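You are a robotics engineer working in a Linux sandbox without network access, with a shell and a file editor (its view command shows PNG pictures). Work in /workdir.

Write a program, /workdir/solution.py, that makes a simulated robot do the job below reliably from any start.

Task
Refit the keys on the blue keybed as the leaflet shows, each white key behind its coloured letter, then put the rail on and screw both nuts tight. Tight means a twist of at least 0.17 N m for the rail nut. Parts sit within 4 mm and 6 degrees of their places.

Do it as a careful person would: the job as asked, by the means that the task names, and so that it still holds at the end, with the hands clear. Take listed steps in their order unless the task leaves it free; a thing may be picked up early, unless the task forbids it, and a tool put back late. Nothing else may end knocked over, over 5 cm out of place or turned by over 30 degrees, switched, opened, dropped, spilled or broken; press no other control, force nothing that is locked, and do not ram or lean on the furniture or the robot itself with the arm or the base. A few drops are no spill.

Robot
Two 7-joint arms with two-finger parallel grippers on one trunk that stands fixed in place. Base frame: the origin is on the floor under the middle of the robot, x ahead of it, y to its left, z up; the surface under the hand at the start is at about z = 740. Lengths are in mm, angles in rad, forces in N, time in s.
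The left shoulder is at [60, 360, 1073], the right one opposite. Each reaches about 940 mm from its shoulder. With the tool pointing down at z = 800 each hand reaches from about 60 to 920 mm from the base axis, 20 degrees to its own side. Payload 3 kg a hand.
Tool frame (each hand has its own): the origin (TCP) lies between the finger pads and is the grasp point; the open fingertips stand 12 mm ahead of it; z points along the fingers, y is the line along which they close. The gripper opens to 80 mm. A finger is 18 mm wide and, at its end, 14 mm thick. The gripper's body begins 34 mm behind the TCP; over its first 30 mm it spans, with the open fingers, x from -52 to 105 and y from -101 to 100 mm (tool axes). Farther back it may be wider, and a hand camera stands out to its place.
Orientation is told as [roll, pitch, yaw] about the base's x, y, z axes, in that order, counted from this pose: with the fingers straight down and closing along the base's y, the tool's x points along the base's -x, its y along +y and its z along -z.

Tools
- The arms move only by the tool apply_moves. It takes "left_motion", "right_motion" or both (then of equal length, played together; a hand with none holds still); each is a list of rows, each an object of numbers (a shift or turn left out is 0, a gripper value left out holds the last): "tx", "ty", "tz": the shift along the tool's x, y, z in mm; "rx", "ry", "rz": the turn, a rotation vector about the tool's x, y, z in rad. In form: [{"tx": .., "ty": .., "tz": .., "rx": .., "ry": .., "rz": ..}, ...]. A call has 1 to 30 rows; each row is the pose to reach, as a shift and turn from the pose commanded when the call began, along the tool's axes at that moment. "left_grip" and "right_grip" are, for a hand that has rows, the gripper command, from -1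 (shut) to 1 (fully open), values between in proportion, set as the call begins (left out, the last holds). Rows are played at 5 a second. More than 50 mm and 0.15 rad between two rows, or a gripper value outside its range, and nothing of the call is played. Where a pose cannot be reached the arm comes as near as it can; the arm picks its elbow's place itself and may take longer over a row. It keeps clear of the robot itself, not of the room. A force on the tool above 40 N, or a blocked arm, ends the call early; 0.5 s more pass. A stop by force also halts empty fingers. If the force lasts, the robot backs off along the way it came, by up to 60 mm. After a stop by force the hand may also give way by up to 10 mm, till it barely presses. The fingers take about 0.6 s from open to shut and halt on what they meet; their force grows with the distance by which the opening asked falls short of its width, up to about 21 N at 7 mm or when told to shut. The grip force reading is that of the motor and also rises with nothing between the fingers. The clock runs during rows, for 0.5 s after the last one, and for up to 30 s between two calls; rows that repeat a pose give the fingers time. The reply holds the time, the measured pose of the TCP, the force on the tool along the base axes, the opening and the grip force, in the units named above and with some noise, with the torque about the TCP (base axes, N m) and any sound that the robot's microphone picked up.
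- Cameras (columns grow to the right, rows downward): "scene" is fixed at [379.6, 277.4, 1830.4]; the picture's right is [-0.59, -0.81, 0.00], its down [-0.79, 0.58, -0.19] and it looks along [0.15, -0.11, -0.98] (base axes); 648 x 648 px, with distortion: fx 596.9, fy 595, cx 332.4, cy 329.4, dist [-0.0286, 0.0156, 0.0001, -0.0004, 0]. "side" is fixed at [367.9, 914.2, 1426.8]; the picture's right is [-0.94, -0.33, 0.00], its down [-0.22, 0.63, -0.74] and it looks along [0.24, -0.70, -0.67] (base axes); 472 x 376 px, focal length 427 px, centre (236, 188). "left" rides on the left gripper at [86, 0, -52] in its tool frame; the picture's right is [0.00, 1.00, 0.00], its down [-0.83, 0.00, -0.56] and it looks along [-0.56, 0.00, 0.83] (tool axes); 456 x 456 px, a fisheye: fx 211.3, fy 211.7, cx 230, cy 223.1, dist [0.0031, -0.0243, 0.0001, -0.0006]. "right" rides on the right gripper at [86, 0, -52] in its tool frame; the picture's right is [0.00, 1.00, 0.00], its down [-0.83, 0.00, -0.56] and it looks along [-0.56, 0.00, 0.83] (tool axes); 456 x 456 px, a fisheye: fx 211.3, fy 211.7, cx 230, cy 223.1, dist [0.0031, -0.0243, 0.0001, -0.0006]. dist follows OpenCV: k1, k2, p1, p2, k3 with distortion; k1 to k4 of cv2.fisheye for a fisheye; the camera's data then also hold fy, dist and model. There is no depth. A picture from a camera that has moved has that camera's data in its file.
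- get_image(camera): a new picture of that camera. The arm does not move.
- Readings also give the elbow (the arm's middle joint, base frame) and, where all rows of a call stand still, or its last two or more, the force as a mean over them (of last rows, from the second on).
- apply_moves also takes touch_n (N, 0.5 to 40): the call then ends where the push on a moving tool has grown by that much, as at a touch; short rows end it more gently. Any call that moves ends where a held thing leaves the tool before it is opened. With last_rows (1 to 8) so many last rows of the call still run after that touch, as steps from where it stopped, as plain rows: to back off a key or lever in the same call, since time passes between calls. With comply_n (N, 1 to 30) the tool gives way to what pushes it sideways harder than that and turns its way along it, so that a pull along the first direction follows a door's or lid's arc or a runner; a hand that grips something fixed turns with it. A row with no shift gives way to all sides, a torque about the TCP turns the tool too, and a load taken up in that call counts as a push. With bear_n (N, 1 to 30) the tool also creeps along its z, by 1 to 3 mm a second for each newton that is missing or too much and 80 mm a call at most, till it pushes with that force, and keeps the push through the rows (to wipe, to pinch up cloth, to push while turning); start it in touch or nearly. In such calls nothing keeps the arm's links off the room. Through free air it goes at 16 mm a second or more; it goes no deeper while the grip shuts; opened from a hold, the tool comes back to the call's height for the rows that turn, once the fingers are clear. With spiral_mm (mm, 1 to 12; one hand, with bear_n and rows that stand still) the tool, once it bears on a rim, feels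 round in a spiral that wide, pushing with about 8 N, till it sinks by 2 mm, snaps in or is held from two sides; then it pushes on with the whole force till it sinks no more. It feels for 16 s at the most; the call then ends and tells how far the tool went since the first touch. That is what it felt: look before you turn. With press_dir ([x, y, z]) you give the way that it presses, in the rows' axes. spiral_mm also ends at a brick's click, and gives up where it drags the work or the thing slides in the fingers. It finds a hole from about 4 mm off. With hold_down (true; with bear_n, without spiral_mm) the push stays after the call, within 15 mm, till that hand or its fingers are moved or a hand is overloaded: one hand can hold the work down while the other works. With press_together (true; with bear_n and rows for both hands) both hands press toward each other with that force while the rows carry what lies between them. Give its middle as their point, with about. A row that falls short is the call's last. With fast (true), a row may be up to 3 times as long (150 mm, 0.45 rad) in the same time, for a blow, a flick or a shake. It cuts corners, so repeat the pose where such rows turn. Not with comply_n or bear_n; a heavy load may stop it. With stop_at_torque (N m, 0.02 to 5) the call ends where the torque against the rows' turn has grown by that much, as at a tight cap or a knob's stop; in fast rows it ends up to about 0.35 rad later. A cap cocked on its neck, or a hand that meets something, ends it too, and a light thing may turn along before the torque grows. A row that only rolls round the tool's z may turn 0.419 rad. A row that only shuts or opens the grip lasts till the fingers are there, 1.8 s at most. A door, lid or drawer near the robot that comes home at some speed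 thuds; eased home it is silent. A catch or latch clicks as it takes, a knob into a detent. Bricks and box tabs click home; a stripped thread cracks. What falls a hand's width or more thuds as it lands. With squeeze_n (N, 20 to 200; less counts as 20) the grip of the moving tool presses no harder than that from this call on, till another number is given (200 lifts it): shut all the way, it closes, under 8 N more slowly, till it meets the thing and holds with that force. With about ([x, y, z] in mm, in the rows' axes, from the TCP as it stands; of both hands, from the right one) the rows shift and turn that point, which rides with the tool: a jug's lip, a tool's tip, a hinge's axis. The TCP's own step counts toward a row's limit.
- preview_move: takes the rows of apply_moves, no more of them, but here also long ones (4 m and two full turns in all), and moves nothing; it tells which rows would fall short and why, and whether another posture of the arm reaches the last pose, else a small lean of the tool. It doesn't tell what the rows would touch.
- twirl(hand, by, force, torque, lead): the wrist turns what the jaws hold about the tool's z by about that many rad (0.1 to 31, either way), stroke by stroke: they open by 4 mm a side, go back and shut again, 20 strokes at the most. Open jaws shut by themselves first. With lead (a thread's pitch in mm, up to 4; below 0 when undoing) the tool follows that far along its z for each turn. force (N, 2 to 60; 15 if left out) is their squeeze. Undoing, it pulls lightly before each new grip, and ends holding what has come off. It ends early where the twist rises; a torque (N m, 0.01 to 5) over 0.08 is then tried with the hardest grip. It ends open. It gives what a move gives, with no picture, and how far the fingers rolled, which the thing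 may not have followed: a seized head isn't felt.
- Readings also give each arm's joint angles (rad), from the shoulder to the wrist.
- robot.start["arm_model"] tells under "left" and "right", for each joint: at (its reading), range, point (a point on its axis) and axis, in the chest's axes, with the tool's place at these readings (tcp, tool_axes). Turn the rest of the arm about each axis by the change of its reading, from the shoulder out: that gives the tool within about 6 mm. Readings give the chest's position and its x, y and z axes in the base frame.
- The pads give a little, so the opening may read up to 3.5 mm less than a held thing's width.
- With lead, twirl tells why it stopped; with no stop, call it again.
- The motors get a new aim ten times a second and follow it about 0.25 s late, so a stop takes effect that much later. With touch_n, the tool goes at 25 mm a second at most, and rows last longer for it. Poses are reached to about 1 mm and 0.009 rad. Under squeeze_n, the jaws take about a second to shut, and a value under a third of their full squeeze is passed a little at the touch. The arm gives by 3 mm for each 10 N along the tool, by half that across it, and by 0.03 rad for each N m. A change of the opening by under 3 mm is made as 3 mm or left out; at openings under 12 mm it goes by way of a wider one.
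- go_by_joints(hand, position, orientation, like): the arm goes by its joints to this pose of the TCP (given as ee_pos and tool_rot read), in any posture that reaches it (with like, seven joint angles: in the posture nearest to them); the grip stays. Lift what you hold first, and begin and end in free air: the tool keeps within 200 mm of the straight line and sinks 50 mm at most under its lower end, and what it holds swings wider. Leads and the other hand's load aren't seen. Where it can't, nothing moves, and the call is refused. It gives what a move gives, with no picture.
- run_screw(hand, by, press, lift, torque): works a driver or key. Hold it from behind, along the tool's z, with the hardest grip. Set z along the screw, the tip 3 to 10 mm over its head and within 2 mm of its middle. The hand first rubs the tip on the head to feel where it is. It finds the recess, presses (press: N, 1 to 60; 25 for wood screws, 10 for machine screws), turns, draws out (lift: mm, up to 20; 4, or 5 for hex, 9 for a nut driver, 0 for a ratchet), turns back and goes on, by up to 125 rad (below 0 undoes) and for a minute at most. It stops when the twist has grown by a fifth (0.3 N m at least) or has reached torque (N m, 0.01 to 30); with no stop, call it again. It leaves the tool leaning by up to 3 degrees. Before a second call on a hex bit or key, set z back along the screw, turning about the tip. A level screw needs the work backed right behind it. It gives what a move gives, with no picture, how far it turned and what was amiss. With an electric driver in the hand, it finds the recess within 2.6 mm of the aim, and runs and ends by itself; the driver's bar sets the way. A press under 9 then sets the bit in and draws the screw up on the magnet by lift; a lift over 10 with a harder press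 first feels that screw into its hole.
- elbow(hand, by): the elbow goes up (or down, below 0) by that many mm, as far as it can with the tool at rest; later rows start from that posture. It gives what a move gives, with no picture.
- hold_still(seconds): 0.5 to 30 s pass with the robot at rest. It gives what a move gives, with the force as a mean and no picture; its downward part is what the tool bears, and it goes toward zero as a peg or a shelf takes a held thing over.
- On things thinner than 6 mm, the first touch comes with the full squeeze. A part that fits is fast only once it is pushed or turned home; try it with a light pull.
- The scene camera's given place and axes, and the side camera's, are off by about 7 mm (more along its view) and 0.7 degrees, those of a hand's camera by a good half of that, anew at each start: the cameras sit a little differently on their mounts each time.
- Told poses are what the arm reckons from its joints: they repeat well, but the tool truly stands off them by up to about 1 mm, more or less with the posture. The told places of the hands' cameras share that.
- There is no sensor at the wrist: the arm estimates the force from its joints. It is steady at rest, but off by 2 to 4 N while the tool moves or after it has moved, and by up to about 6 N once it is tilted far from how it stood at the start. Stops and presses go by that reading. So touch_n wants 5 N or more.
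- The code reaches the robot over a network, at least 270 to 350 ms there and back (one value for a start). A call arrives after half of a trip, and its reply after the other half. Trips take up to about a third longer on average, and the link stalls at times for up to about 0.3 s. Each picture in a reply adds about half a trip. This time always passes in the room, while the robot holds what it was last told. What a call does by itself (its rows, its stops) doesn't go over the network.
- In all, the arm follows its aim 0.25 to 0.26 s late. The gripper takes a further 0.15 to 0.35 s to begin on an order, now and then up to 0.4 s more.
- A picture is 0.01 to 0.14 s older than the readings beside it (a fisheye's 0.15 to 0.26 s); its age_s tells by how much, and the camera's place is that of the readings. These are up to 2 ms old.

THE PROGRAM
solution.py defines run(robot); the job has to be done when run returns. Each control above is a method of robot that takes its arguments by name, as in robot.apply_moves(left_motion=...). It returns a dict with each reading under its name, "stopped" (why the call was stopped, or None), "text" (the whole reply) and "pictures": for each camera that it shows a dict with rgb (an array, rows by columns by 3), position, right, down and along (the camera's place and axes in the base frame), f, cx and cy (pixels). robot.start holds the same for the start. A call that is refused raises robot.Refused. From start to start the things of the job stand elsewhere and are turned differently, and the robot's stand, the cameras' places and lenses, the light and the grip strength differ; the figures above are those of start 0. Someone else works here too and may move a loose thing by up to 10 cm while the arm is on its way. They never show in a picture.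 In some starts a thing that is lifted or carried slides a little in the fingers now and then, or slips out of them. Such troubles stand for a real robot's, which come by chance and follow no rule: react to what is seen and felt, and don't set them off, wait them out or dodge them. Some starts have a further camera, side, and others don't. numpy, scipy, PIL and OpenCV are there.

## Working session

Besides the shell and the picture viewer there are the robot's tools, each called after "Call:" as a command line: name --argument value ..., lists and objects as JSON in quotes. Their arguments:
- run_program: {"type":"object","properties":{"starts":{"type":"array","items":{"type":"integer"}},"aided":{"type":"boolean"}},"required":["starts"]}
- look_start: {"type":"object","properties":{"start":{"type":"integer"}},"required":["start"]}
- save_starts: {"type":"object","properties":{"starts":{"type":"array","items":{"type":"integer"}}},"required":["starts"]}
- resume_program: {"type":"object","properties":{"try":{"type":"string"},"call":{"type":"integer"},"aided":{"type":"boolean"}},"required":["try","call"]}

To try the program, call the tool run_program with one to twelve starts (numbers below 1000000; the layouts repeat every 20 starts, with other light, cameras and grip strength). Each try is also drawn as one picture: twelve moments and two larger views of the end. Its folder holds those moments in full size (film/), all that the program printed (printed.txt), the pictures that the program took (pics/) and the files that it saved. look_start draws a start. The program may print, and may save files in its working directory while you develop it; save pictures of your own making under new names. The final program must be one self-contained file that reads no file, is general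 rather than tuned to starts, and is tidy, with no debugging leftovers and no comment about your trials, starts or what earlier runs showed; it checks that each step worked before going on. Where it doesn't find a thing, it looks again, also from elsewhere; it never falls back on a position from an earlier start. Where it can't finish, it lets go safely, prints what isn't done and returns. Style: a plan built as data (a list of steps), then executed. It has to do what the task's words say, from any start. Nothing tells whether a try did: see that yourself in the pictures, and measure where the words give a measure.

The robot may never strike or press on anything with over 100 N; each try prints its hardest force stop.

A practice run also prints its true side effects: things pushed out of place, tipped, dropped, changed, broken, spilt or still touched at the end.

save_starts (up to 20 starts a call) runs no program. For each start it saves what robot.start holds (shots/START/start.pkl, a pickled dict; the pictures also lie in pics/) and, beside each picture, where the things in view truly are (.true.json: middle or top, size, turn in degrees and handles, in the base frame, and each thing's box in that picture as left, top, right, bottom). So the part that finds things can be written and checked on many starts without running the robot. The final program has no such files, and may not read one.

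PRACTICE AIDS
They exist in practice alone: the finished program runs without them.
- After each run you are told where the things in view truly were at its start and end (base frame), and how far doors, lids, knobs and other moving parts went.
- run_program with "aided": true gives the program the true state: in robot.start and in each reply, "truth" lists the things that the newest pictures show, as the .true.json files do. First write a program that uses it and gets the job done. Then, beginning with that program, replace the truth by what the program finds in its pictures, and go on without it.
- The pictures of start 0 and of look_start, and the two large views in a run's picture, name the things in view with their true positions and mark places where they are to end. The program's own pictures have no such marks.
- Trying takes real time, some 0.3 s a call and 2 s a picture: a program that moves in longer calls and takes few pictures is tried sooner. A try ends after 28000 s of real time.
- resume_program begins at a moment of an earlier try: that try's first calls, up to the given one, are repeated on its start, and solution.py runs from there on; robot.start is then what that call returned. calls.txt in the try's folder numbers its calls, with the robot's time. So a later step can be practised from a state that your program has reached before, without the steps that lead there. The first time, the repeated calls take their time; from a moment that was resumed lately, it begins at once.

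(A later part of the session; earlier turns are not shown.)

```bash
cd /workdir; cat src/e_arm.py
```

```text
# ---------------------------------------------------------------- moving

DOWN = np.diag([-1.0, 1.0, -1.0, 1.0])  # the tool's pose at zero roll, pitch and yaw
UP = np.array([0.0, 0.0, 1.0])
FINGERTIP = 12.0


class Trouble(Exception):
    """Something did not go as planned; the step has to look again and start over."""


def first(choices, complaint):
    for choice in choices:
        return choice
    raise Trouble(complaint)


def tool_pose(x, y, z, yaw=0.0, lean=0.0, roll=0.0):
    """Fingers down, then leaned so that they point away from the hand camera, rolled sideways and turned."""
    return pose(x, y, z, rz=yaw) @ pose(rx=roll) @ pose(ry=-lean) @ DOWN


def raised(place, by):
    return pose(z=by) @ place


def at_height(place, z):
    return raised(place, z - place[2, 3])


def wrapped(angle):
    return (angle + np.pi) % (2 * np.pi) - np.pi


class Arm:
    UPPER_ARM, FOREARM, FOREARM_BEND, WRIST_OFFSET, HAND_LENGTH = 326.5, 392.5, 0.21, 88.0, 207.0

    def __init__(self, robot, name):
        self.robot, self.name, self.side = robot, name, 1 if name == 'left' else -1
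        self.camera, self.parked, self.tangled = Camera(), False, False
        self.held = self.hold = self.refuge = None  # the thing in the fingers, its hold, and where to leave it
        model = robot.start['arm_model'][name]
        self.shoulder = np.add(robot.start['chest position'], model['point'][1])
        self.sense = -np.sign(np.dot(model['axis'][6], model['tool_axes'][2]))
        self.wrist_middle, self.wrist_range = self.sense * np.mean(model['range'][6]), np.ptp(model['range'][6]) / 2
        self.read(robot.start)

    def read(self, reply):
        self.reply, self.opening = reply, reply[self.name + '_width']
        self.place = np.eye(4)
        self.place[:3, :3] = Rotation.from_euler('xyz', reply[self.name + '_tool_rot']).as_matrix()
        self.place = pose(*reply[self.name + '_ee_pos']) @ self.place @ DOWN
        if reply['stopped']: print('  STOP', self.name, self.place[:3, 3], reply['stopped'], reply[self.name + '_force'])  #D
        if self.held:
            self.held.place = self.place @ np.linalg.inv(self.hold.tool)
            if self.opening < self.hold.width - 7:
                raise Trouble('the part slipped out of the fingers')

    def posture(self, place):
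        """With the elbow up: the reach left at a tool pose, and the last joint's angle from its middle."""
        axis, forearm = place[:3, 2], place[:3, 3] - self.shoulder
        for _ in range(2):
            wrist = place[:3, 3] - self.HAND_LENGTH * axis - self.shoulder
            wrist -= self.WRIST_OFFSET * unit(forearm - (forearm @ axis) * axis)
            span = np.linalg.norm(wrist)
            cosine = (self.FOREARM ** 2 + span ** 2 - self.UPPER_ARM ** 2) / (2 * self.FOREARM * span)
            dip = np.arccos(min(cosine, 1)) + self.FOREARM_BEND - np.arcsin(wrist[2] / span)
            forearm = unit(wrist * (1, 1, 0)) * np.cos(dip) - UP * np.sin(dip)
        turn = np.arctan2(-forearm @ place[:3, 1], -forearm @ place[:3, 0])
        return self.UPPER_ARM + self.FOREARM - span, wrapped(turn - self.wrist_middle)

    def spare(self, place):
        """The reach to spare at a tool pose; below zero where the arm cannot take it."""
        reach, turn = self.posture(place)
        return min(reach, 100 * (self.wrist_range - abs(turn)))

    def inward(self, place):
        """The level direction from a pose toward the shoulder."""
        return unit((self.shoulder - place[:3, 3]) * (1, 1, 0))

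    def angles(self, place):
        """A tool pose as its position, its tilt and its yaw, which is counted on through the wrist's range."""
        turn = Rotation.from_matrix((place @ DOWN)[:3, :3])
        yaw = 2 * np.arctan2(*turn.as_quat()[2:])
        dx, dy = place[:2, 3] - self.shoulder[:2]
        about = np.arctan2(dy, dx) + self.wrist_middle + self.posture(place)[1]
        return np.r_[place[:3, 3], (turn * Rotation.from_rotvec(-yaw * UP)).as_rotvec(), about + wrapped(yaw - about)]

    def between(self, start, end, pace):
        ends = self.angles(start), self.angles(end)
        span = ends[1] - ends[0]
        count = 1 + int(max(np.linalg.norm(span[:3]) / pace, np.linalg.norm(span[3:]) / 0.13))
        return [pose(*row[:6]) @ pose(rz=row[6]) @ DOWN for row in np.linspace(*ends, count + 1)[1:]]

    def rows(self, way):
        return [dict(zip(('tx', 'ty', 'tz', 'rx', 'ry', 'rz'), offset(self.place, place).tolist())) for place in way]

    def play(self, way, opening=None, **options):
        options[self.name + '_motion'] = self.rows(way)
        if opening is not None:
            options[self.name + '_grip'] = float(np.clip(opening / 40 - 1, -1, 1))
        self.parked = False
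        self.read(self.robot.apply_moves(**options))
        return not self.reply['stopped']

    def move(self, *targets, pace=45, opening=None):
        """Go through free air by way of the targets."""
        targets, short = list(targets), 0
        while short < 3:
            legs = [self.between(a, b, pace) for a, b in zip([self.place] + targets, targets)]
            way = sum(legs, [])
            if not self.play(way[:20] + way[-1:] * (len(way) <= 20), opening):
                raise Trouble(f'the {self.name} arm was stopped: {self.reply["stopped"]}')
            if np.linalg.norm(offset(self.place, way[:20][-1]) * [1, 1, 1, 100, 100, 100]) > 4:
                print('  SHORT', self.name, offset(self.place, way[:20][-1]).round(2), self.place[:3, 3].round(), self.reply[self.name + '_joint angles'])  #D
                short += 1
                if short == 2:
                    self.raise_elbow()
            elif len(way) <= 20:
                return
            targets = targets[min(np.searchsorted(np.cumsum([len(leg) for leg in legs]), 21), len(targets) - 1):]
        self.tangled = True
        raise Trouble(f'the {self.name} arm cannot reach its aim')

    def unwind(self):
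        """Roll the hand about its own axis till the wrist is well away from its stops."""
        turn = self.sense * self.reply[self.name + '_joint angles'][6] - self.wrist_middle
        if abs(turn) > 1.5:
            self.play([self.place @ pose(rz=angle) for angle in np.linspace(0, turn - np.sign(turn), 16)[1:]])

    def untangle(self):
        """Draw the hand up and back, and bring the joints into the posture that they began in."""
        point, self.tangled = (380, 420 * self.side, TABLE + 330), False
        high = at_height(self.place, max(self.place[2, 3], TABLE + 200))
        for place in (high, pose(*point - high[:3, 3]) @ high):
            self.play([pose(*shift) @ self.place for shift in np.linspace(0, place[:3, 3] - self.place[:3, 3], 30)])
        self.read(self.robot.go_by_joints(hand=self.name, position=list(point), orientation=[0, 0, 0],
                                          like=self.robot.start[self.name + '_joint angles']))

    def raise_elbow(self):
        self.read(self.robot.elbow(hand=self.name, by=200))
        print('  elbow', self.reply[self.name + '_joint angles'], self.reply['text'][:60] if self.reply['stopped'] else '')  #D

    def elbow_drift(self):
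        """How far the elbow has wandered out of the upright plane through shoulder and wrist."""
        wrist = self.place[:3, 3] - self.HAND_LENGTH * self.place[:3, 2]
        return abs(unit(np.cross(wrist - self.shoulder, UP)) @ (self.reply[self.name + '_elbow'] - self.shoulder))

    def settle(self, target):
        """Take out what is left of the way to a pose."""
        for _ in range(3):
            self.play(self.between(self.place, target, 20) + [target])
            if np.linalg.norm(offset(self.place, target) * [1, 1, 0.5, 20, 40, 80]) < 0.35:
                break

    def feel(self, target, opening=None, force=6):
        """Go slowly toward a pose and stop at a touch. Tells how much of the way is left."""
        left = np.inf
        while True:
            self.play(self.between(self.place, target, 10)[-30:], opening, touch_n=force)
            before, left = left, np.linalg.norm(target[:3, 3] - self.place[:3, 3])
            if left < 1.5 or left > before - 1.5:  # the force reading is unsteady: only a second stop there is a touch
                return left

    def search_hole(self):
        """With the held part resting on a stud's end, feel round till it slips over."""
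        self.play([self.place] * 2, bear_n=7, spiral_mm=3.5, press_dir=(-self.place[2, :3]).tolist())

    def grip(self, opening):
        self.play([self.place], opening)

    def close_on(self, thing, hold):
        """Shut the fingers on a thing. If they do not stop at its width, they open again."""
        opening = self.opening
        self.grip(0)
        if not -4 < self.opening - hold.width < 2:
            print('  width', self.opening, hold.width)  #D
            self.grip(opening)
            raise Trouble('the fingers did not close on the part')
        self.held, self.hold = thing, hold._replace(tool=np.linalg.inv(thing.place) @ self.place)

    def let_go(self, play=5):
        thing, self.held = self.held, None
        self.grip(self.hold.width + play)
        return thing

    def load(self, opening=None):
        """The hand with what it holds, as one thing."""
        hand = Thing(hand_shape(round(max(self.opening, opening or 0))), self.place)
        hand.riders = [(self.held.shape, np.linalg.inv(self.hold.tool))] if self.held else []
        return hand

    def look(self):
        picture = self.robot.get_image(camera=self.name)['pictures'][self.name]
        return View(picture, self.camera, self.place, self.opening)


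# ---------------------------------------------------------------- ways to hold a part

Hold = namedtuple('Hold', 'cost tool width')  # tool: the tool's pose in the part's frame
Grasp = namedtuple('Grasp', 'cost arm start hold')  # start: the part's pose as the fingers take it
# Along a part: the best place to take it, and the first and last from which it can be fitted.
HOLD_SPANS = {'white': (10, -26, 46), 'black': (0, -45, 15), 'rail': (0, -75, 75), 'nut': (0, 0, 0)}
HOLD_DEPTHS = {'white': 8.5, 'black': 8.5, 'rail': 9.5, 'nut': 10.5}
SPARE = 12.0


def roll_of(thing):
    """How a thing lies: by how many quarter turns it is rolled about its long axis, and by what angle more."""
    if thing.shape is NUT:
        return 2 * (thing.place[2, 2] < -0.3), 0.0
    roll = np.arctan2(-thing.place[2, 0], thing.place[2, 2])
    quarters = round(roll / (np.pi / 2))
    return quarters % 4, roll - quarters * np.pi / 2


def lies_level(thing):
    return thing.place[2, 2] > np.cos(0.2)


def levelled(thing):
    """A thing's pose without the slight tilt that closing fingers take out anyway."""
    quarters, rest = roll_of(thing)
    middle = pose(z=thing.shape.corners[:, 2].max() / 2)
    if thing.shape is NUT and abs(thing.place[2, 2]) > 0.985:
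        return pose(*(thing.place @ middle)[:3, 3], ry=quarters * np.pi / 2) @ np.linalg.inv(middle)
    return thing.place @ middle @ pose(ry=-np.clip(rest, -0.25, 0.25)) @ np.linalg.inv(middle)


@functools.lru_cache
def holds(shape, quarters=0, anywhere=False):
    """The holds on a part that lies rolled by so many quarter turns: those fit for seating it, or all."""
    best, front, back = HOLD_SPANS[shape.kind]
    leans, rolls = (0, 0.12, 0.24, -0.12, -0.24, -0.4), (0,)
    if anywhere:
        leans, rolls = (0, 0.15, 0.3, 0.5, -0.15, -0.3, -0.55) + (-0.8, -1.1) * (shape is NUT), (0, -0.14, 0.14)
        front, back = np.array([-1, 1]) * (shape is not NUT) * (shape.corners[:, 1].max() - 7)
    turn, found = pose(ry=quarters * np.pi / 2), []
    for y in np.linspace(front, back, 1 + int(back - front) // 11):
        pinched = [body for body in shape.solid if body.corners[:, 1].min() < y + 10 > y - 10 < body.corners[:, 1].max()]
        if len(pinched) > 1 and shape is not NUT and anywhere:
            continue
        body = carry(turn, pinched[0].corners)
        middle, width = (body[:, 0].min() + body[:, 0].max()) / 2, np.ptp(body[:, 0])
        tips = max(body[:, 2].max() - HOLD_DEPTHS[shape.kind], carry(turn, shape.corners)[:, 2].min() + 2.5)
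        for lean, flip, roll in itertools.product(leans, (0, 1)[:1 + (shape.sweep > np.pi)], rolls):
            z = tips + FINGERTIP * np.cos(lean) + 7 * abs(np.sin(lean))
            tool = np.linalg.inv(turn) @ tool_pose(middle, y, z, np.pi * (0.5 + flip), lean, roll)
            found.append(Hold(abs(y - best) / 10 + 5 * abs(lean) + 15 * flip * (not anywhere) + 100 * abs(roll), tool, width))
    return sorted(found, key=lambda hold: hold.cost)


def strain(arm, tool):
    """What it costs an arm to take a tool pose."""
    reach, turn = arm.posture(tool)
    spare = min(reach, 100 * (arm.wrist_range - abs(turn)))
    return np.inf if spare < SPARE else max(0, 40 - spare) / 4 + abs(turn) + 10 * np.arccos(min(-tool[2, 2], 1))


def easiest(arm, hold, places):
    """Of several poses of a held part, the one that strains the arm least, after that strain."""
    return min(((strain(arm, place @ hold.tool), place) for place in places), key=lambda choice: choice[0])


def grasps(arms, thing, goals=None):
    """The ways to take a thing, the easiest first; with goals, only those that bring it to one of them."""
    found, starts = [], twins(thing.shape, levelled(thing))
    for arm, hold in itertools.product(arms, holds(thing.shape, roll_of(thing)[0], goals is None)):
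        cost = hold.cost + 2 * arm.parked + (easiest(arm, hold, goals)[0] if goals else 0)
        if cost < np.inf:
            found += [Grasp(cost + strain(arm, start @ hold.tool), arm, start, hold) for start in starts]
    return sorted((grasp for grasp in found if grasp.cost < np.inf), key=lambda grasp: grasp.cost)


def meetings(tools, middle):
    """Poses in mid-air for a part that both hands hold, the left one from the left."""
    across = unit(tools[1][:3, 2] - tools[0][:3, 2])
    down = tools[0][:3, 2] + tools[1][:3, 2] + 0.01 * tools[0][:3, 1]
    up = -unit(down - (down @ across) * across)
    frame = np.eye(4)
    frame[:3, :3] = np.cross(across, up), across, up
    frame = frame @ pose(*-(tools[0][:3, 3] + tools[1][:3, 3]) / 2)
    return [pose(*middle, rz=yaw) @ pose(ry=pitch) @ frame
            for yaw, pitch in grid((0, -0.4, 0.4), np.arange(12) * np.pi / 6)]
```

```bash
cd /workdir; cat src/f_job.py
```

```text
# ---------------------------------------------------------------- the job

LOOK_HEIGHT = 115.0  # of the tool over the table: the fingertips clear the studs
CARRY_HEIGHT = 46.0  # of a carried part's underside: it clears any key that lies on a mat
NUT_TORQUE = 0.23
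EVERYWHERE = 'everywhere'


class Job:
    def __init__(self, robot):
        self.robot, self.bench = robot, Bench()
        self.arms = [Arm(robot, name) for name in ('left', 'right')]
        self.done, self.attempt = set(), 0
        self.doubted = None  # the point at which to look again if there is trouble
        self.balked = []  # the points at which the fingers met something unknown

    # -- getting about

    def other(self, arm):
        return self.arms[arm is self.arms[0]]

    def go(self, arm, target, opening=None):
        """Go to a pose over all that is on the table, no higher than needed, bending toward the robot if that helps."""
        solids, ways = self.bench.solids(), []
        load = carry(np.linalg.inv(arm.place), arm.load(opening).skin())
        floor = self.bench.level + (CARRY_HEIGHT if arm.held else LOOK_HEIGHT - FINGERTIP - 3)
        for early, late in ((0, 0), (0, 55), (55, 0), (55, 55), (110, 0), (0, 110), (110, 110)):
            corners = [arm.place, pose(-early) @ arm.place, pose(-late) @ target, target]
            corners = [corner for corner, needed in zip(corners, (True, early, late, True)) if needed]
            flat = [at_height(corner, 0) for corner in corners]
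            places = flat[:1] + [place for leg in zip(flat, flat[1:]) for place in arm.between(*leg, 10)]
            points = np.vstack([carry(place, load) for place in places])
            z = max(floor - points[:, 2].min(), solids.lift(points, 8), min(arm.place[2, 3], target[2, 3]))
            ways.append((z + 0.2 * (early + late), [raised(corner, max(0, z - corner[2, 3])) for corner in corners]))
            if z < max(floor - points[:, 2].min(), min(arm.place[2, 3], target[2, 3])) + 10:
                break
        way = min(ways, key=lambda way: way[0])[1]
        if opening is not None and way[0][2, 3] > arm.place[2, 3] + 3:
            arm.move(way.pop(0))
        stops = [place for before, place in zip([arm.place] + way, way + [target]) if np.abs(place - before).max() > 1e-3]
        arm.move(*stops or [target], opening=opening, pace=20 if arm.held else 45)

    def park(self, arm):
        if not arm.parked:
            self.go(arm, tool_pose(400, 560 * arm.side, TABLE + 280), None if arm.held else 80)
            if arm.elbow_drift() > 60:
                arm.raise_elbow()
            arm.parked = True

    def travel(self, arm, target, opening=80):
        """Bring an empty hand to a pose, with the other arm out of the way."""
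        self.park(self.other(arm))
        self.go(arm, target, opening)

    # -- looking

    def view_from(self, arm, place):
        """A picture from a pose, or from the nearest one that is in reach and has room."""
        solids, inward = self.bench.solids(), arm.inward(place)
        changes = sorted(grid(range(0, 400, 10), np.arange(-5, 6) * 0.2), key=lambda change: change[0] + 200 * abs(change[1]))
        places = (pose(*inward * way) @ place @ pose(rz=turn) for way, turn in changes)
        places = (place for place in places if arm.spare(place) > 25 and solids.gap(Thing(hand_shape(80), place)) > 12)
        self.travel(arm, first(places, 'there is no place to look from'))
        return arm.look()

    def nearest_arm(self, point):
        return max(self.arms, key=lambda arm: min(arm.spare(tool_pose(*point)), 100) + 30 * (not arm.parked))

    def views_around(self, point):
        arm = self.nearest_arm(point)
        return [self.view_from(arm, tool_pose(point[0] + dx, point[1] + dy, self.bench.level + z, yaw))
                for dx, dy, z, yaw in ((10, 85, 150, -0.7), (-50, 0, 190, 0), (10, -85, 150, 0.7))]

    def view_of_bed(self, x, y=25, arm=None):
        place = self.bench.bed.place @ tool_pose(x, y, LOOK_HEIGHT, np.pi / 2)
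        return self.view_from(arm if arm and arm.spare(place) > 25 else self.nearest_arm(place[:3, 3]), place)

    def sweep(self):
        """Pictures of the bed and of the table on both sides of it, from varied places and angles."""
        x, y = self.bench.bed.place[:2, 3]
        stations = ((-20, 420, 190, 0, 0), (-50, 310, 160, 0.35, 1.2), (-20, 270, 190, 0, 0),
                    (-30, 130, 210, 0, 0), (-60, 100, 160, -0.35, -1.3), (-60, 0, 160, 0, -0.5))
        return [self.view_from(arm, tool_pose(x + dx, y + arm.side * dy, TABLE + z, arm.side * yaw, 0, arm.side * roll))
                for arm in self.arms[::-1] for dx, dy, z, roll, yaw in stations]

    def spot_bed(self):
        """Get the rough places of bed and leaflet: from the room's camera, or else from the hands held high."""
        for arm in self.arms:
            self.park(arm)
        if self.attempt == 0:
            views = [View(self.robot.get_image(camera='scene')['pictures']['scene'], Camera())]
        else:
            views = [self.view_from(arm, tool_pose(420 + 20 * self.attempt, arm.side * y, TABLE + 330))
                     for arm in self.arms for y in (300, 60)]
        for camera in {view.camera for view in views}:
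            camera.balance(views)
        places = TopView(views, (300, -600), (1000, 600)).search(Thing(BED, pose(z=TABLE)), 1)
        if not places:
            raise Trouble('the keybed is not to be seen')
        self.bench.bed.place = places[0]
        return views

    def survey(self, _):
        bench = self.bench
        overviews = self.spot_bed()
        views, middle = self.sweep(), bench.bed.place[:2, 3]
        for arm in self.arms:
            arm.camera.balance(views)
        if not bench.find_bed(views, middle, 200, calibrate=True):
            raise Trouble('the keybed is not where it seemed to be')
        bench.find_leaflet(overviews + views)
        bench.loose = []
        bench.find_loose(views, middle - (330, 640), middle + (290, 640))
        bench.calibrate(views)
        print('survey', bench.bed.place[:3, 3].round(1), round(heading(bench.bed.place), 3), [a.camera.error.round(3) for a in self.arms], 'missing', [s.kind for s in bench.missing()])  #D

    def review_bed(self):
        """Look at the bed from both sides: where it stands, and which parts sit on it."""
        bench = self.bench
        views = [self.view_of_bed(x) for x in (-65, 65)]
        if not bench.track(bench.bed, views, BED_NUDGED):
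            middle = bench.bed.place[:3, 3]
            if not bench.find_bed(self.views_around(middle), middle[:2], 260):
                raise Trouble('the keybed is not to be seen')
            views = [self.view_of_bed(x) for x in (-65, 65)]
            bench.track(bench.bed, views, BED_NUDGED)
        bench.review(views)
        return views

    def look_again(self, point=None):
        """Bring up to date what is known around a point, or of the whole table."""
        bench, views = self.bench, []
        print('  look again', point)  #D
        middle, size = (bench.bed.place[:2, 3], np.array([330, 640])) if point is None else (point[:2], np.array([260, 260]))
        near_bed = np.linalg.norm(bench.bed.place[:2, 3] - middle) < 220
        if near_bed:
            views = self.review_bed()
            if not bench.missing() and np.linalg.norm(bench.bed.place[:2, 3] - middle) < 110:
                return
        views += self.sweep() if point is None else self.views_around(point)
        for thing in list(bench.loose):
            if (np.abs(thing.place[:2, 3] - middle) < size - 40).all() and not bench.track(thing, views, NUDGED):
                if thing.evidence < -5 or np.linalg.norm(thing.place[:2, 3] - middle) < 100:
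                    bench.loose.remove(thing)
        bench.find_loose(views, middle - size, middle + size, fallen=True)

    def find(self, shape):
        """The loose things of a shape. Any that lie on the bed come first, and then alone."""
        bench = self.bench
        things = [thing for thing in bench.loose if thing.shape is shape]
        if not things:
            self.doubted = EVERYWHERE
            raise Trouble('the part is not to be seen')
        return [thing for thing in things if bench.on_bed(thing)] or things

    def see_bed(self, views):
        if not self.bench.track(self.bench.bed, views, BED_NUDGED):
            self.doubted = self.bench.bed.place[:3, 3]
            raise Trouble('the keybed is not where it was')

    # -- taking and putting down

    def opening_for(self, solids, tool, width):
        """An opening with which the hand has room at a pose."""
        for play in (14, 9, 5):
            hand = Thing(hand_shape(round(width + play)), tool)
            if carry(tool, hand.shape.solid[4].corners)[:, 2].min() > self.bench.level + 16:
                if hand.skin()[:, 2].min() > self.bench.level + 1 and solids.gap(hand, 2) > 1.5:
                    return width + play
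        return None

    def clear(self, thing, found):
        """Those grasps that leave room for the hand."""
        solids = self.bench.solids(but=thing)
        for grasp in found:
            tool = grasp.start @ grasp.hold.tool
            if all(np.linalg.norm(tool[:3, 3] - point) > 14 for point in self.balked):
                if self.opening_for(solids, tool, grasp.hold.width):
                    yield grasp

    def pick(self, thing, grasp, refuge):
        arm, hold, bench = grasp.arm, grasp.hold, self.bench
        before = thing.place  #D
        self.doubted = thing.place[:3, 3]
        tool = grasp.start @ hold.tool
        self.travel(arm, at_height(tool, max(bench.level + LOOK_HEIGHT, tool[2, 3] + 60)))
        if not bench.track(thing, [arm.look()], NUDGED):
            bench.spurn(thing)
            raise Trouble('the part is not where it was')
        print('  pick', arm.name, 'moved', offset(before, thing.place).round(3), 'match', round(thing.match, 2), 'hold', offset(DOWN, hold.tool).round(2), 'spare', round(arm.spare(tool)))  #D
        start = min(twins(thing.shape, levelled(thing)), key=lambda twin: np.abs(twin - grasp.start)[:3, :3].sum())
        tool = start @ hold.tool
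        opening = self.opening_for(bench.solids(but=thing), tool, hold.width)
        if opening is None:
            raise Trouble('there is no room for the fingers')
        arm.move(tool @ pose(z=-35), opening=opening)
        left = arm.feel(tool)
        if not bench.track(thing, [arm.look()], NUDGED) or miss(thing, start) > 6:
            raise Trouble('the part is not between the fingers')
        print('  between', offset(start, thing.place).round(3), round(thing.match, 2))  #D
        self.balked.append(tool[:3, 3])
        if left > 2:
            raise Trouble('the fingers met something beside the part')
        thing.place = start @ pose(y=offset(start, thing.place)[1])
        arm.close_on(thing, hold)
        bench.loose.remove(thing)
        arm.refuge, self.balked = refuge, []

    def put_down(self, arm):
        """Set the held part on the free place that was chosen for it, by touch."""
        self.go(arm, raised(arm.refuge, 20) @ arm.hold.tool)
        arm.feel(raised(arm.refuge, -12) @ arm.hold.tool)
        self.doubted = arm.refuge[:3, 3]
        self.bench.loose.append(arm.let_go(9))

    # -- getting a part ready that cannot be fitted from where it lies

    def free_places(self, thing):
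        """Level poses for a thing on bare mat or table, from which an arm can take it to its seat."""
        bench, seats = self.bench, self.bench.seats(thing.shape)
        middle = (thing.place[:3, 3] + seats[0][:3, 3]) / 2 - (90, 0, 0)
        view = self.view_from(self.nearest_arm(middle), tool_pose(middle[0] + 20, middle[1], bench.level + 220))
        top, solids = TopView([view], middle[:2] - 340, middle[:2] + 340), bench.solids(but=thing)
        length = np.ptp(thing.shape.corners[:, 1])
        footprint = grid(np.linspace(-24, 24, 7), np.linspace(-10 - length / 2, 10 + length / 2, 20), [0])
        spots = sorted(grid(*[np.arange(-240, 241, 16)] * 2), key=np.linalg.norm)
        for (dx, dy), (paint, height), quarter in itertools.product(spots, (('mat', 9), ('wood', 0)), range(4)):
            place = pose(middle[0] + dx, middle[1] + dy, bench.level + height, rz=quarter * np.pi / 2)
            points = carry(place, footprint)
            if top.paint_at(paint, points).min() > 0.25 and solids.distance(points + (0, 0, 10)).min() > 5:
                onward = grasps(self.arms, Thing(thing.shape, place), seats)
                if any(grasp.cost < 17 for grasp in itertools.islice(self.clear(thing, onward[:10]), 1)):
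                    yield place

    def passes(self, thing, grasp):
        """The ways to pass a part that lies rolled over into the other hand, which takes it from its top."""
        giver, taker = grasp.arm, self.other(grasp.arm)
        hand = Solids([Thing(hand_shape(round(grasp.hold.width + 10)), grasp.hold.tool)])
        for hold in holds(thing.shape, 0, True):
            hold = hold._replace(tool=pose(rz=np.pi / 2 * (thing.shape is NUT)) @ hold.tool)  # on a nut the fingers cross
            if hand.gap(Thing(hand_shape(round(hold.width + 14)), hold.tool), 10) > (2 if thing.shape is NUT else 9):
                tools = (grasp.hold.tool, hold.tool)[::giver.side]
                costs = [(sum(strain(arm, place @ tool) for arm, tool in zip(self.arms, tools)), place)
                         for place in meetings(tools, (520, 0, self.bench.level + 230))]
                cost, place = min(costs, key=lambda choice: choice[0])
                if cost < np.inf:
                    yield taker, hold, place

    def hand_over(self, giver, taker, hold, place):
        thing = giver.held
        self.doubted = place[:3, 3]
        self.go(giver, place @ giver.hold.tool)
        taker.move(thing.place @ hold.tool @ pose(z=-150), thing.place @ hold.tool @ pose(z=-45), opening=hold.width + 14)
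        seen = Thing(thing.shape, thing.place)
        self.bench.track(seen, [taker.look()], IN_HAND[[2, 1, 0, 4, 4, 3]] + NUDGED)
        print('  meet', offset(thing.place, seen.place).round(3), round(seen.match, 2))  #D
        try:
            if taker.feel(seen.place @ hold.tool) > 2.5:
                raise Trouble('the hands did not meet')
            taker.close_on(seen, hold)
        except Trouble:
            taker.move(taker.place @ pose(z=-120))
            raise
        taker.refuge = giver.refuge
        giver.let_go(10)
        giver.move(giver.place @ pose(z=-120))
        self.park(giver)

    def set_aside(self, thing):
        """Bring a thing to a free place, upright. If the fingers have no room beside it, move its neighbour."""
        found = list(itertools.islice(self.clear(thing, grasps(self.arms, thing)), 150))
        if not found:
            solids = Solids([thing])
            neighbours = [other for other in self.bench.loose if other is not thing and solids.gap(other, 30) < 25]
< truncated lines 275-288 >
... grasp, arm, hold, meeting in ways:
                cost, goal = easiest(arm, hold, twins(thing.shape, place))
                if cost < np.inf and self.opening_for(solids, goal @ hold.tool, hold.width):
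                    print('  aside to', goal[:3, 3], round(heading(goal), 2), 'quarters', roll_of(thing), arm.name, offset(DOWN, hold.tool).round(2))  #D
                    self.pick(thing, grasp, goal if arm is grasp.arm else grasp.start)
                    if arm is not grasp.arm:
                        self.hand_over(grasp.arm, arm, hold, meeting)
                        arm.refuge = goal
                    return self.put_down(arm)
        raise Trouble('there is no free place for the part')

    # -- fitting

    def see_held(self, arm):
        """Find the held part and the bed in one picture, so that the camera's errors drop out."""
        thing, view = arm.held, arm.look()
        expected, bed_before = thing.place, self.bench.bed.place  #D
        self.bench.loose.append(thing)
        try:
            self.bench.track(thing, [view], IN_HAND)
            self.see_bed([view])
        finally:
            self.bench.loose.remove(thing)
        print('  held', offset(expected, thing.place).round(3), round(thing.match, 2), 'bed', offset(bed_before, self.bench.bed.place).round(3), round(self.bench.bed.match, 2))  #D
        if thing.match < 0.35:
            raise Trouble('the part is not to be seen in the fingers')
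        arm.hold = arm.hold._replace(tool=np.linalg.inv(thing.place) @ arm.place)

    def line_up(self, arm, hover):
        """Bring the held part to a pose over the bed, going by what the hand's camera shows."""
        # A black key's front end is hard to tell from its dark slot, but shows well over the white keys.
        viewed = pose(y=-14 * (arm.held.shape is BLACK)) @ hover
        for _ in range(3):
            self.go(arm, self.bench.bed.place @ viewed @ arm.hold.tool)
            self.see_held(arm)
            if miss(arm.held, self.bench.bed.place @ viewed) < 2.5:
                break

    def lower(self, arm, seat):
        """Lower the held part over its pins or studs, as far as the fingers may go."""
        bed, shape = self.bench.bed, arm.held.shape
        on_studs = shape in (RAIL, NUT)
        hover = raised(seat, STUD_TOP + 9 - seat[2, 3] if on_studs else 29)
        for shift in ((0, 0), (0, 0), (0, 1.5), (0, -1.5), (1.2, 0), (-1.2, 0)):
            self.line_up(arm, hover)
            aim = bed.place @ pose(*shift)
            arm.settle(aim @ hover @ arm.hold.tool)
            # A key is let go with the fingertips just over its neighbours, and slides down its pins by itself.
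            tips = carry(arm.hold.tool, grid((-9, 9), (0,), (FINGERTIP,)))[:, 2].min()
            rise = -1.5 if on_studs else shape.corners[:, 2].max() + 3 + max(0, TABLE - self.bench.level) - tips
            goal = aim @ raised(seat, rise) @ arm.hold.tool
            arm.feel(goal)
            if on_studs and arm.place[2, 3] - goal[2, 3] > 5:
                arm.search_hole()
            print('  down: rise', round(rise, 1), 'left', offset(goal, arm.place)[:3].round(1), 'z', round(arm.place[2, 3], 1), 'F', arm.reply[arm.name + '_force'])  #D
            if arm.place[2, 3] - goal[2, 3] < (5 if on_studs else 2.5):
                return
            arm.move(at_height(arm.place, (aim @ hover @ arm.hold.tool)[2, 3]))
        raise Trouble('the part does not go onto its pins')

    def see_seated(self, arm, name):
        """Look from aside whether a part sits on its seat, and whether the others still do."""
        bench, x = self.bench, PARTS[name].seat[0, 3]
        aside = 72 if PARTS[name].shape is BLACK else 45
        views = [self.view_of_bed(np.clip(x - aside * np.sign(x), -70, 70), arm=arm)]
        self.see_bed(views)
        seated = bench.sits(name, views)
        print('  seated', seated, bench.last, 'bed', round(bench.bed.match, 2))  #D
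        if not seated:
            raise Trouble('the part is not seen to sit on its seat')
        others = list(bench.fitted)
        bench.set_fitted(name, PARTS[name].seat)
        for other in others:
            if bench.seems_off(other, views):
                raise Trouble(f'{other} seems to have come off its seat')

    def fit_part(self, name):
        bench, shape = self.bench, PARTS[name].shape
        for _ in range(5):
            seats = bench.seats(shape)
            in_the_way = [thing for thing in bench.loose if bench.on_bed(thing)]
            things = sorted(self.find(shape), key=lambda thing: np.linalg.norm(thing.place[:3, 3] - seats[0][:3, 3]))
            choices = [(grasp, thing) for thing in things if lies_level(thing) and not in_the_way
                       for grasp in itertools.islice(self.clear(thing, grasps(self.arms, thing, seats)), 1)]
            if choices:
                break
            self.set_aside((in_the_way + things)[0])
        else:
            raise Trouble('the part cannot be brought to its seat')
        grasp, thing = min(choices, key=lambda choice: choice[0].cost)
        arm, seat = grasp.arm, np.linalg.inv(bench.bed.place) @ easiest(grasp.arm, grasp.hold, seats)[1]
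        self.pick(thing, grasp, grasp.start)
        self.lower(arm, seat)
        self.doubted = arm.let_go().place[:3, 3]
        self.see_seated(arm, name)

    def check_fitted(self, _):
        fitted = set(self.bench.fitted)
        self.doubted = self.bench.bed.place[:3, 3]
        self.review_bed()
        if fitted - set(self.bench.fitted):
            raise Trouble('a part is off its seat')

    # -- the nuts

    def over_stud(self, arm, name):
        """The pose in which a hand takes a nut on its stud to turn it."""
        seat = self.bench.fitted.get(name, PARTS[name].seat)
        return tool_pose(*(self.bench.bed.place @ seat)[:3, 3] + (0, 0, 15.5), -0.2 * arm.side)

    def pulls(self, name):
        """The ways to slide the bed by a post till an upright hand can turn freely over its stud, each with its cost."""
        bed, leaflet = self.bench.bed.place, Solids([self.bench.leaflet])
        corners = carry(bed, BED.bodies[0].corners)
        for arm, angle in itertools.product(self.arms, (0, -0.2, 0.2, -0.4, 0.4)):
            over, direction = raised(self.over_stud(arm, name), -THREAD_LENGTH), pose(rz=angle)[:3, :3] @ (-1, 0, 0)
            ways = (way for way in range(0, 70, 2) if arm.spare(pose(*direction * way) @ over) > SPARE + 5
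                    and leaflet.gap(Thing(SWEPT, pose(*direction * way) @ over)) > 4)
            for way in itertools.islice(ways, 1):
                # The hand turns as the bed would by itself, and makes up for the give of the arm.
                lever, way = np.cross(over[:3, 3] - bed[:3, 3], direction)[2], way + 4 * (way > 0)
                motion = pose(*over[:3, 3] + direction * way, rz=way * lever / (150 ** 2 + lever ** 2)) @ pose(*-over[:3, 3])
                shifts = carry(motion, corners) - corners
                yield np.linalg.norm(shifts.mean(axis=0)) + np.abs(shifts[:, 1]).max(), arm, motion

    def draw_bed_near(self, _):
        """Where a stud is out of an upright hand's reach, pull the bed a little nearer by that post."""
        bench = self.bench
        for name in ('left nut', 'right nut') * 2:
            cost, arm, motion = first(sorted(self.pulls(name), key=lambda pull: pull[0]), 'a stud is out of reach')
            if cost < 1:
                continue
            self.see_bed([self.view_of_bed(0, arm=arm)])
            before = bench.bed.place  #D
            post, leaflet = bench.bed.place @ pose(*PARTS[name].seat[:2, 3], POST_TOP + 3), Solids([bench.leaflet])
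            grips = [(post @ tool_pose(0, 0, 0, quarter * np.pi / 2, lean), 20 if quarter % 2 else 40)
                     for lean in (0, 0.12, -0.12, 0.24, -0.24, -0.4) for quarter in (1, 3, 0, 2)]
            tool, width = first(((tool, width) for tool, width in grips if arm.spare(tool) > SPARE
                                 and leaflet.gap(Thing(hand_shape(width + 12), tool)) > 8), 'the post is out of reach')
            self.travel(arm, at_height(tool, bench.level + LOOK_HEIGHT), width + 12)
            if arm.feel(tool) > 2:
                raise Trouble('the fingers met something beside the post')
            arm.grip(0)
            print('  pull', name, round(cost), offset(bench.bed.place, motion @ bench.bed.place).round(2), arm.name, arm.opening)  #D
            arm.play(arm.between(arm.place, motion @ arm.place, 5), touch_n=30)
            arm.grip(width + 12)
            bench.bed.place = motion @ bench.bed.place
            views = [self.view_from(arm, tool_pose(*bench.bed.place[:2, 3], bench.level + 160))]
            if not bench.track(bench.bed, views, BED_UNSURE):
                self.doubted = bench.bed.place[:3, 3]
                raise Trouble('the keybed did not follow')
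            print('  pulled', offset(before, bench.bed.place).round(3))  #D

    def see_nut(self, arm, name):
        """Find a nut on its stud. Tells how far it stands over the rail."""
        bench, known = self.bench, self.bench.fitted[name]
        views = [self.view_of_bed(0.55 * known[0, 3], 40, arm)]
        self.see_bed(views)
        nut = Thing(NUT, bench.bed.place @ known)
        bench.set_fitted(name, None)
        seen = bench.track(nut, views, SEATED * (1, 0.5, 2, 1, 1, 1))
        height = offset(bench.bed.place, nut.place)[2]
        bench.set_fitted(name, at_height(known, np.clip(height, RAIL_TOP, RAIL_TOP + THREAD_LENGTH)))
        print('  nut', seen, round(nut.match, 2), offset(bench.bed.place @ PARTS[name].seat, nut.place).round(2))  #D
        if not seen:
            raise Trouble('the nut is not to be seen on its stud')
        return height - RAIL_TOP

    def twirl(self, arm, name, by, torque):
        """Turn a nut down. Tells whether the twist rose to the torque, and how far the fingers rolled."""
        tool = self.over_stud(arm, name)
        self.travel(arm, raised(tool, 28), 36)
        arm.settle(raised(tool, 20))
        if arm.feel(tool) > 2:
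            raise Trouble('the fingers met something beside the nut')
        arm.read(self.robot.twirl(hand=arm.name, by=by, force=20, torque=torque, lead=THREAD_PITCH))
        print('  twirl', round(arm.reply['clock']), arm.reply.get('fingers rolled'), (arm.place[:3, 3] - tool[:3, 3]).round(1), arm.reply[arm.name + '_torque'], [l for l in arm.reply['text'].splitlines() if 'sound' in l or 'heard' in l])  #D
        outcome = 'rose to the torque' in arm.reply['text'], arm.reply.get('fingers rolled', by)
        arm.unwind()
        return outcome

    def tighten(self, name):
        """Turn a nut till it is down on the rail and resists the full twist, or the hardest grip slips on it."""
        arm = max(self.arms, key=lambda arm: (min(arm.spare(self.over_stud(arm, name)), 40), not arm.parked))
        self.doubted = self.bench.bed.place[:3, 3]
        self.see_nut(arm, name)
        turned = 0
        while turned < 3 * np.pi * THREAD_LENGTH / THREAD_PITCH:
            resisted, rolled = self.twirl(arm, name, 20, NUT_TORQUE)
            turned += max(rolled, 3)
            down = self.see_nut(arm, name) < THREAD_LENGTH / 2
            if down and resisted:
                return
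        if not down:
            raise Trouble('the nut does not go down its thread')

    # -- running the plan

    def recover(self):
        """After trouble: get the hands free and look again where things are in doubt."""
        doubts = [self.doubted]
        for arm in self.arms:
            if arm.tangled:
                arm.untangle()
            if arm.held and arm.opening < arm.hold.width - 7:
                doubts, arm.held = [arm.held.place[:3, 3]], None
            elif arm.held:
                self.park(self.other(arm))
                self.put_down(arm)
                doubts.append(self.bench.bed.place[:3, 3])
        for point in doubts[-1:]:
            self.doubted = point
            if point is not None:
                self.look_again(None if point is EVERYWHERE else point)

    def is_done(self, step):
        if step.action is Job.fit_part:
            return step.part in self.bench.fitted
        return step in self.done

    def execute(self, plan):
        """Always take the first step that is not done, so that a part which has come off is put back."""
        tries, troubled = dict.fromkeys(plan, 0), False
        while True:
            step = next((step for step in plan if not self.is_done(step)), None)
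            if step is None or tries[step] == 8:
                return
            print(step, tries[step], round(max(arm.reply['clock'] for arm in self.arms)))  #D
            self.step = step  #D
            self.attempt, tries[step] = tries[step], tries[step] + 1
            self.bench.lenience = 0.025 * max(0, self.attempt - 2)
            try:
                if troubled:
                    self.recover()
                    troubled = False
                    if step is not next((step for step in plan if not self.is_done(step)), None):
                        continue
                self.doubted = None
                step.action(self, step.part)
                self.done = set(plan[:plan.index(step) + 1])
            except (Trouble, self.robot.Refused) as trouble:
                print(f'{step.title}: {trouble}')
                troubled = True

    def clear_hands(self):
        """Set down what is still held and take both arms out of the way."""
        for arm in sorted(self.arms, key=lambda arm: arm.held is not None):
            for action in (self.put_down,) * (arm.held is not None) + (self.park,):
                try:
                    action(arm)
                except (Trouble, self.robot.Refused) as trouble:
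                    arm.held = None
                    print(f'clear the hands: {trouble}')


class Step(namedtuple('Step', 'title action part')):
    def __str__(self): return self.title  #D


PLAN = [
    Step('find the keybed and the parts', Job.survey, None),
    Step('have the keybed within reach', Job.draw_bed_near, None),
    *[Step(f'fit the white key {note}', Job.fit_part, note) for note in WHITE_NOTES],
    *[Step(f'fit the black key {note}', Job.fit_part, note) for note in BLACK_NOTES],
    Step('check the keys', Job.check_fitted, None),
    Step('put the rail on', Job.fit_part, 'rail'),
    Step('put the left nut on', Job.fit_part, 'left nut'),
    Step('put the right nut on', Job.fit_part, 'right nut'),
    Step('screw the left nut tight', Job.tighten, 'left nut'),
    Step('screw the right nut tight', Job.tighten, 'right nut'),
    Step('check all parts', Job.check_fitted, None),
]


def run(robot):
    np.set_printoptions(precision=3, suppress=True, linewidth=200)  #D
    job = Job(robot)
    job.execute(PLAN)
    job.clear_hands()
    left = [step.title for step in PLAN if not job.is_done(step)]
    print('Not done: ' + '; '.join(left) if left else 'Done.')
```

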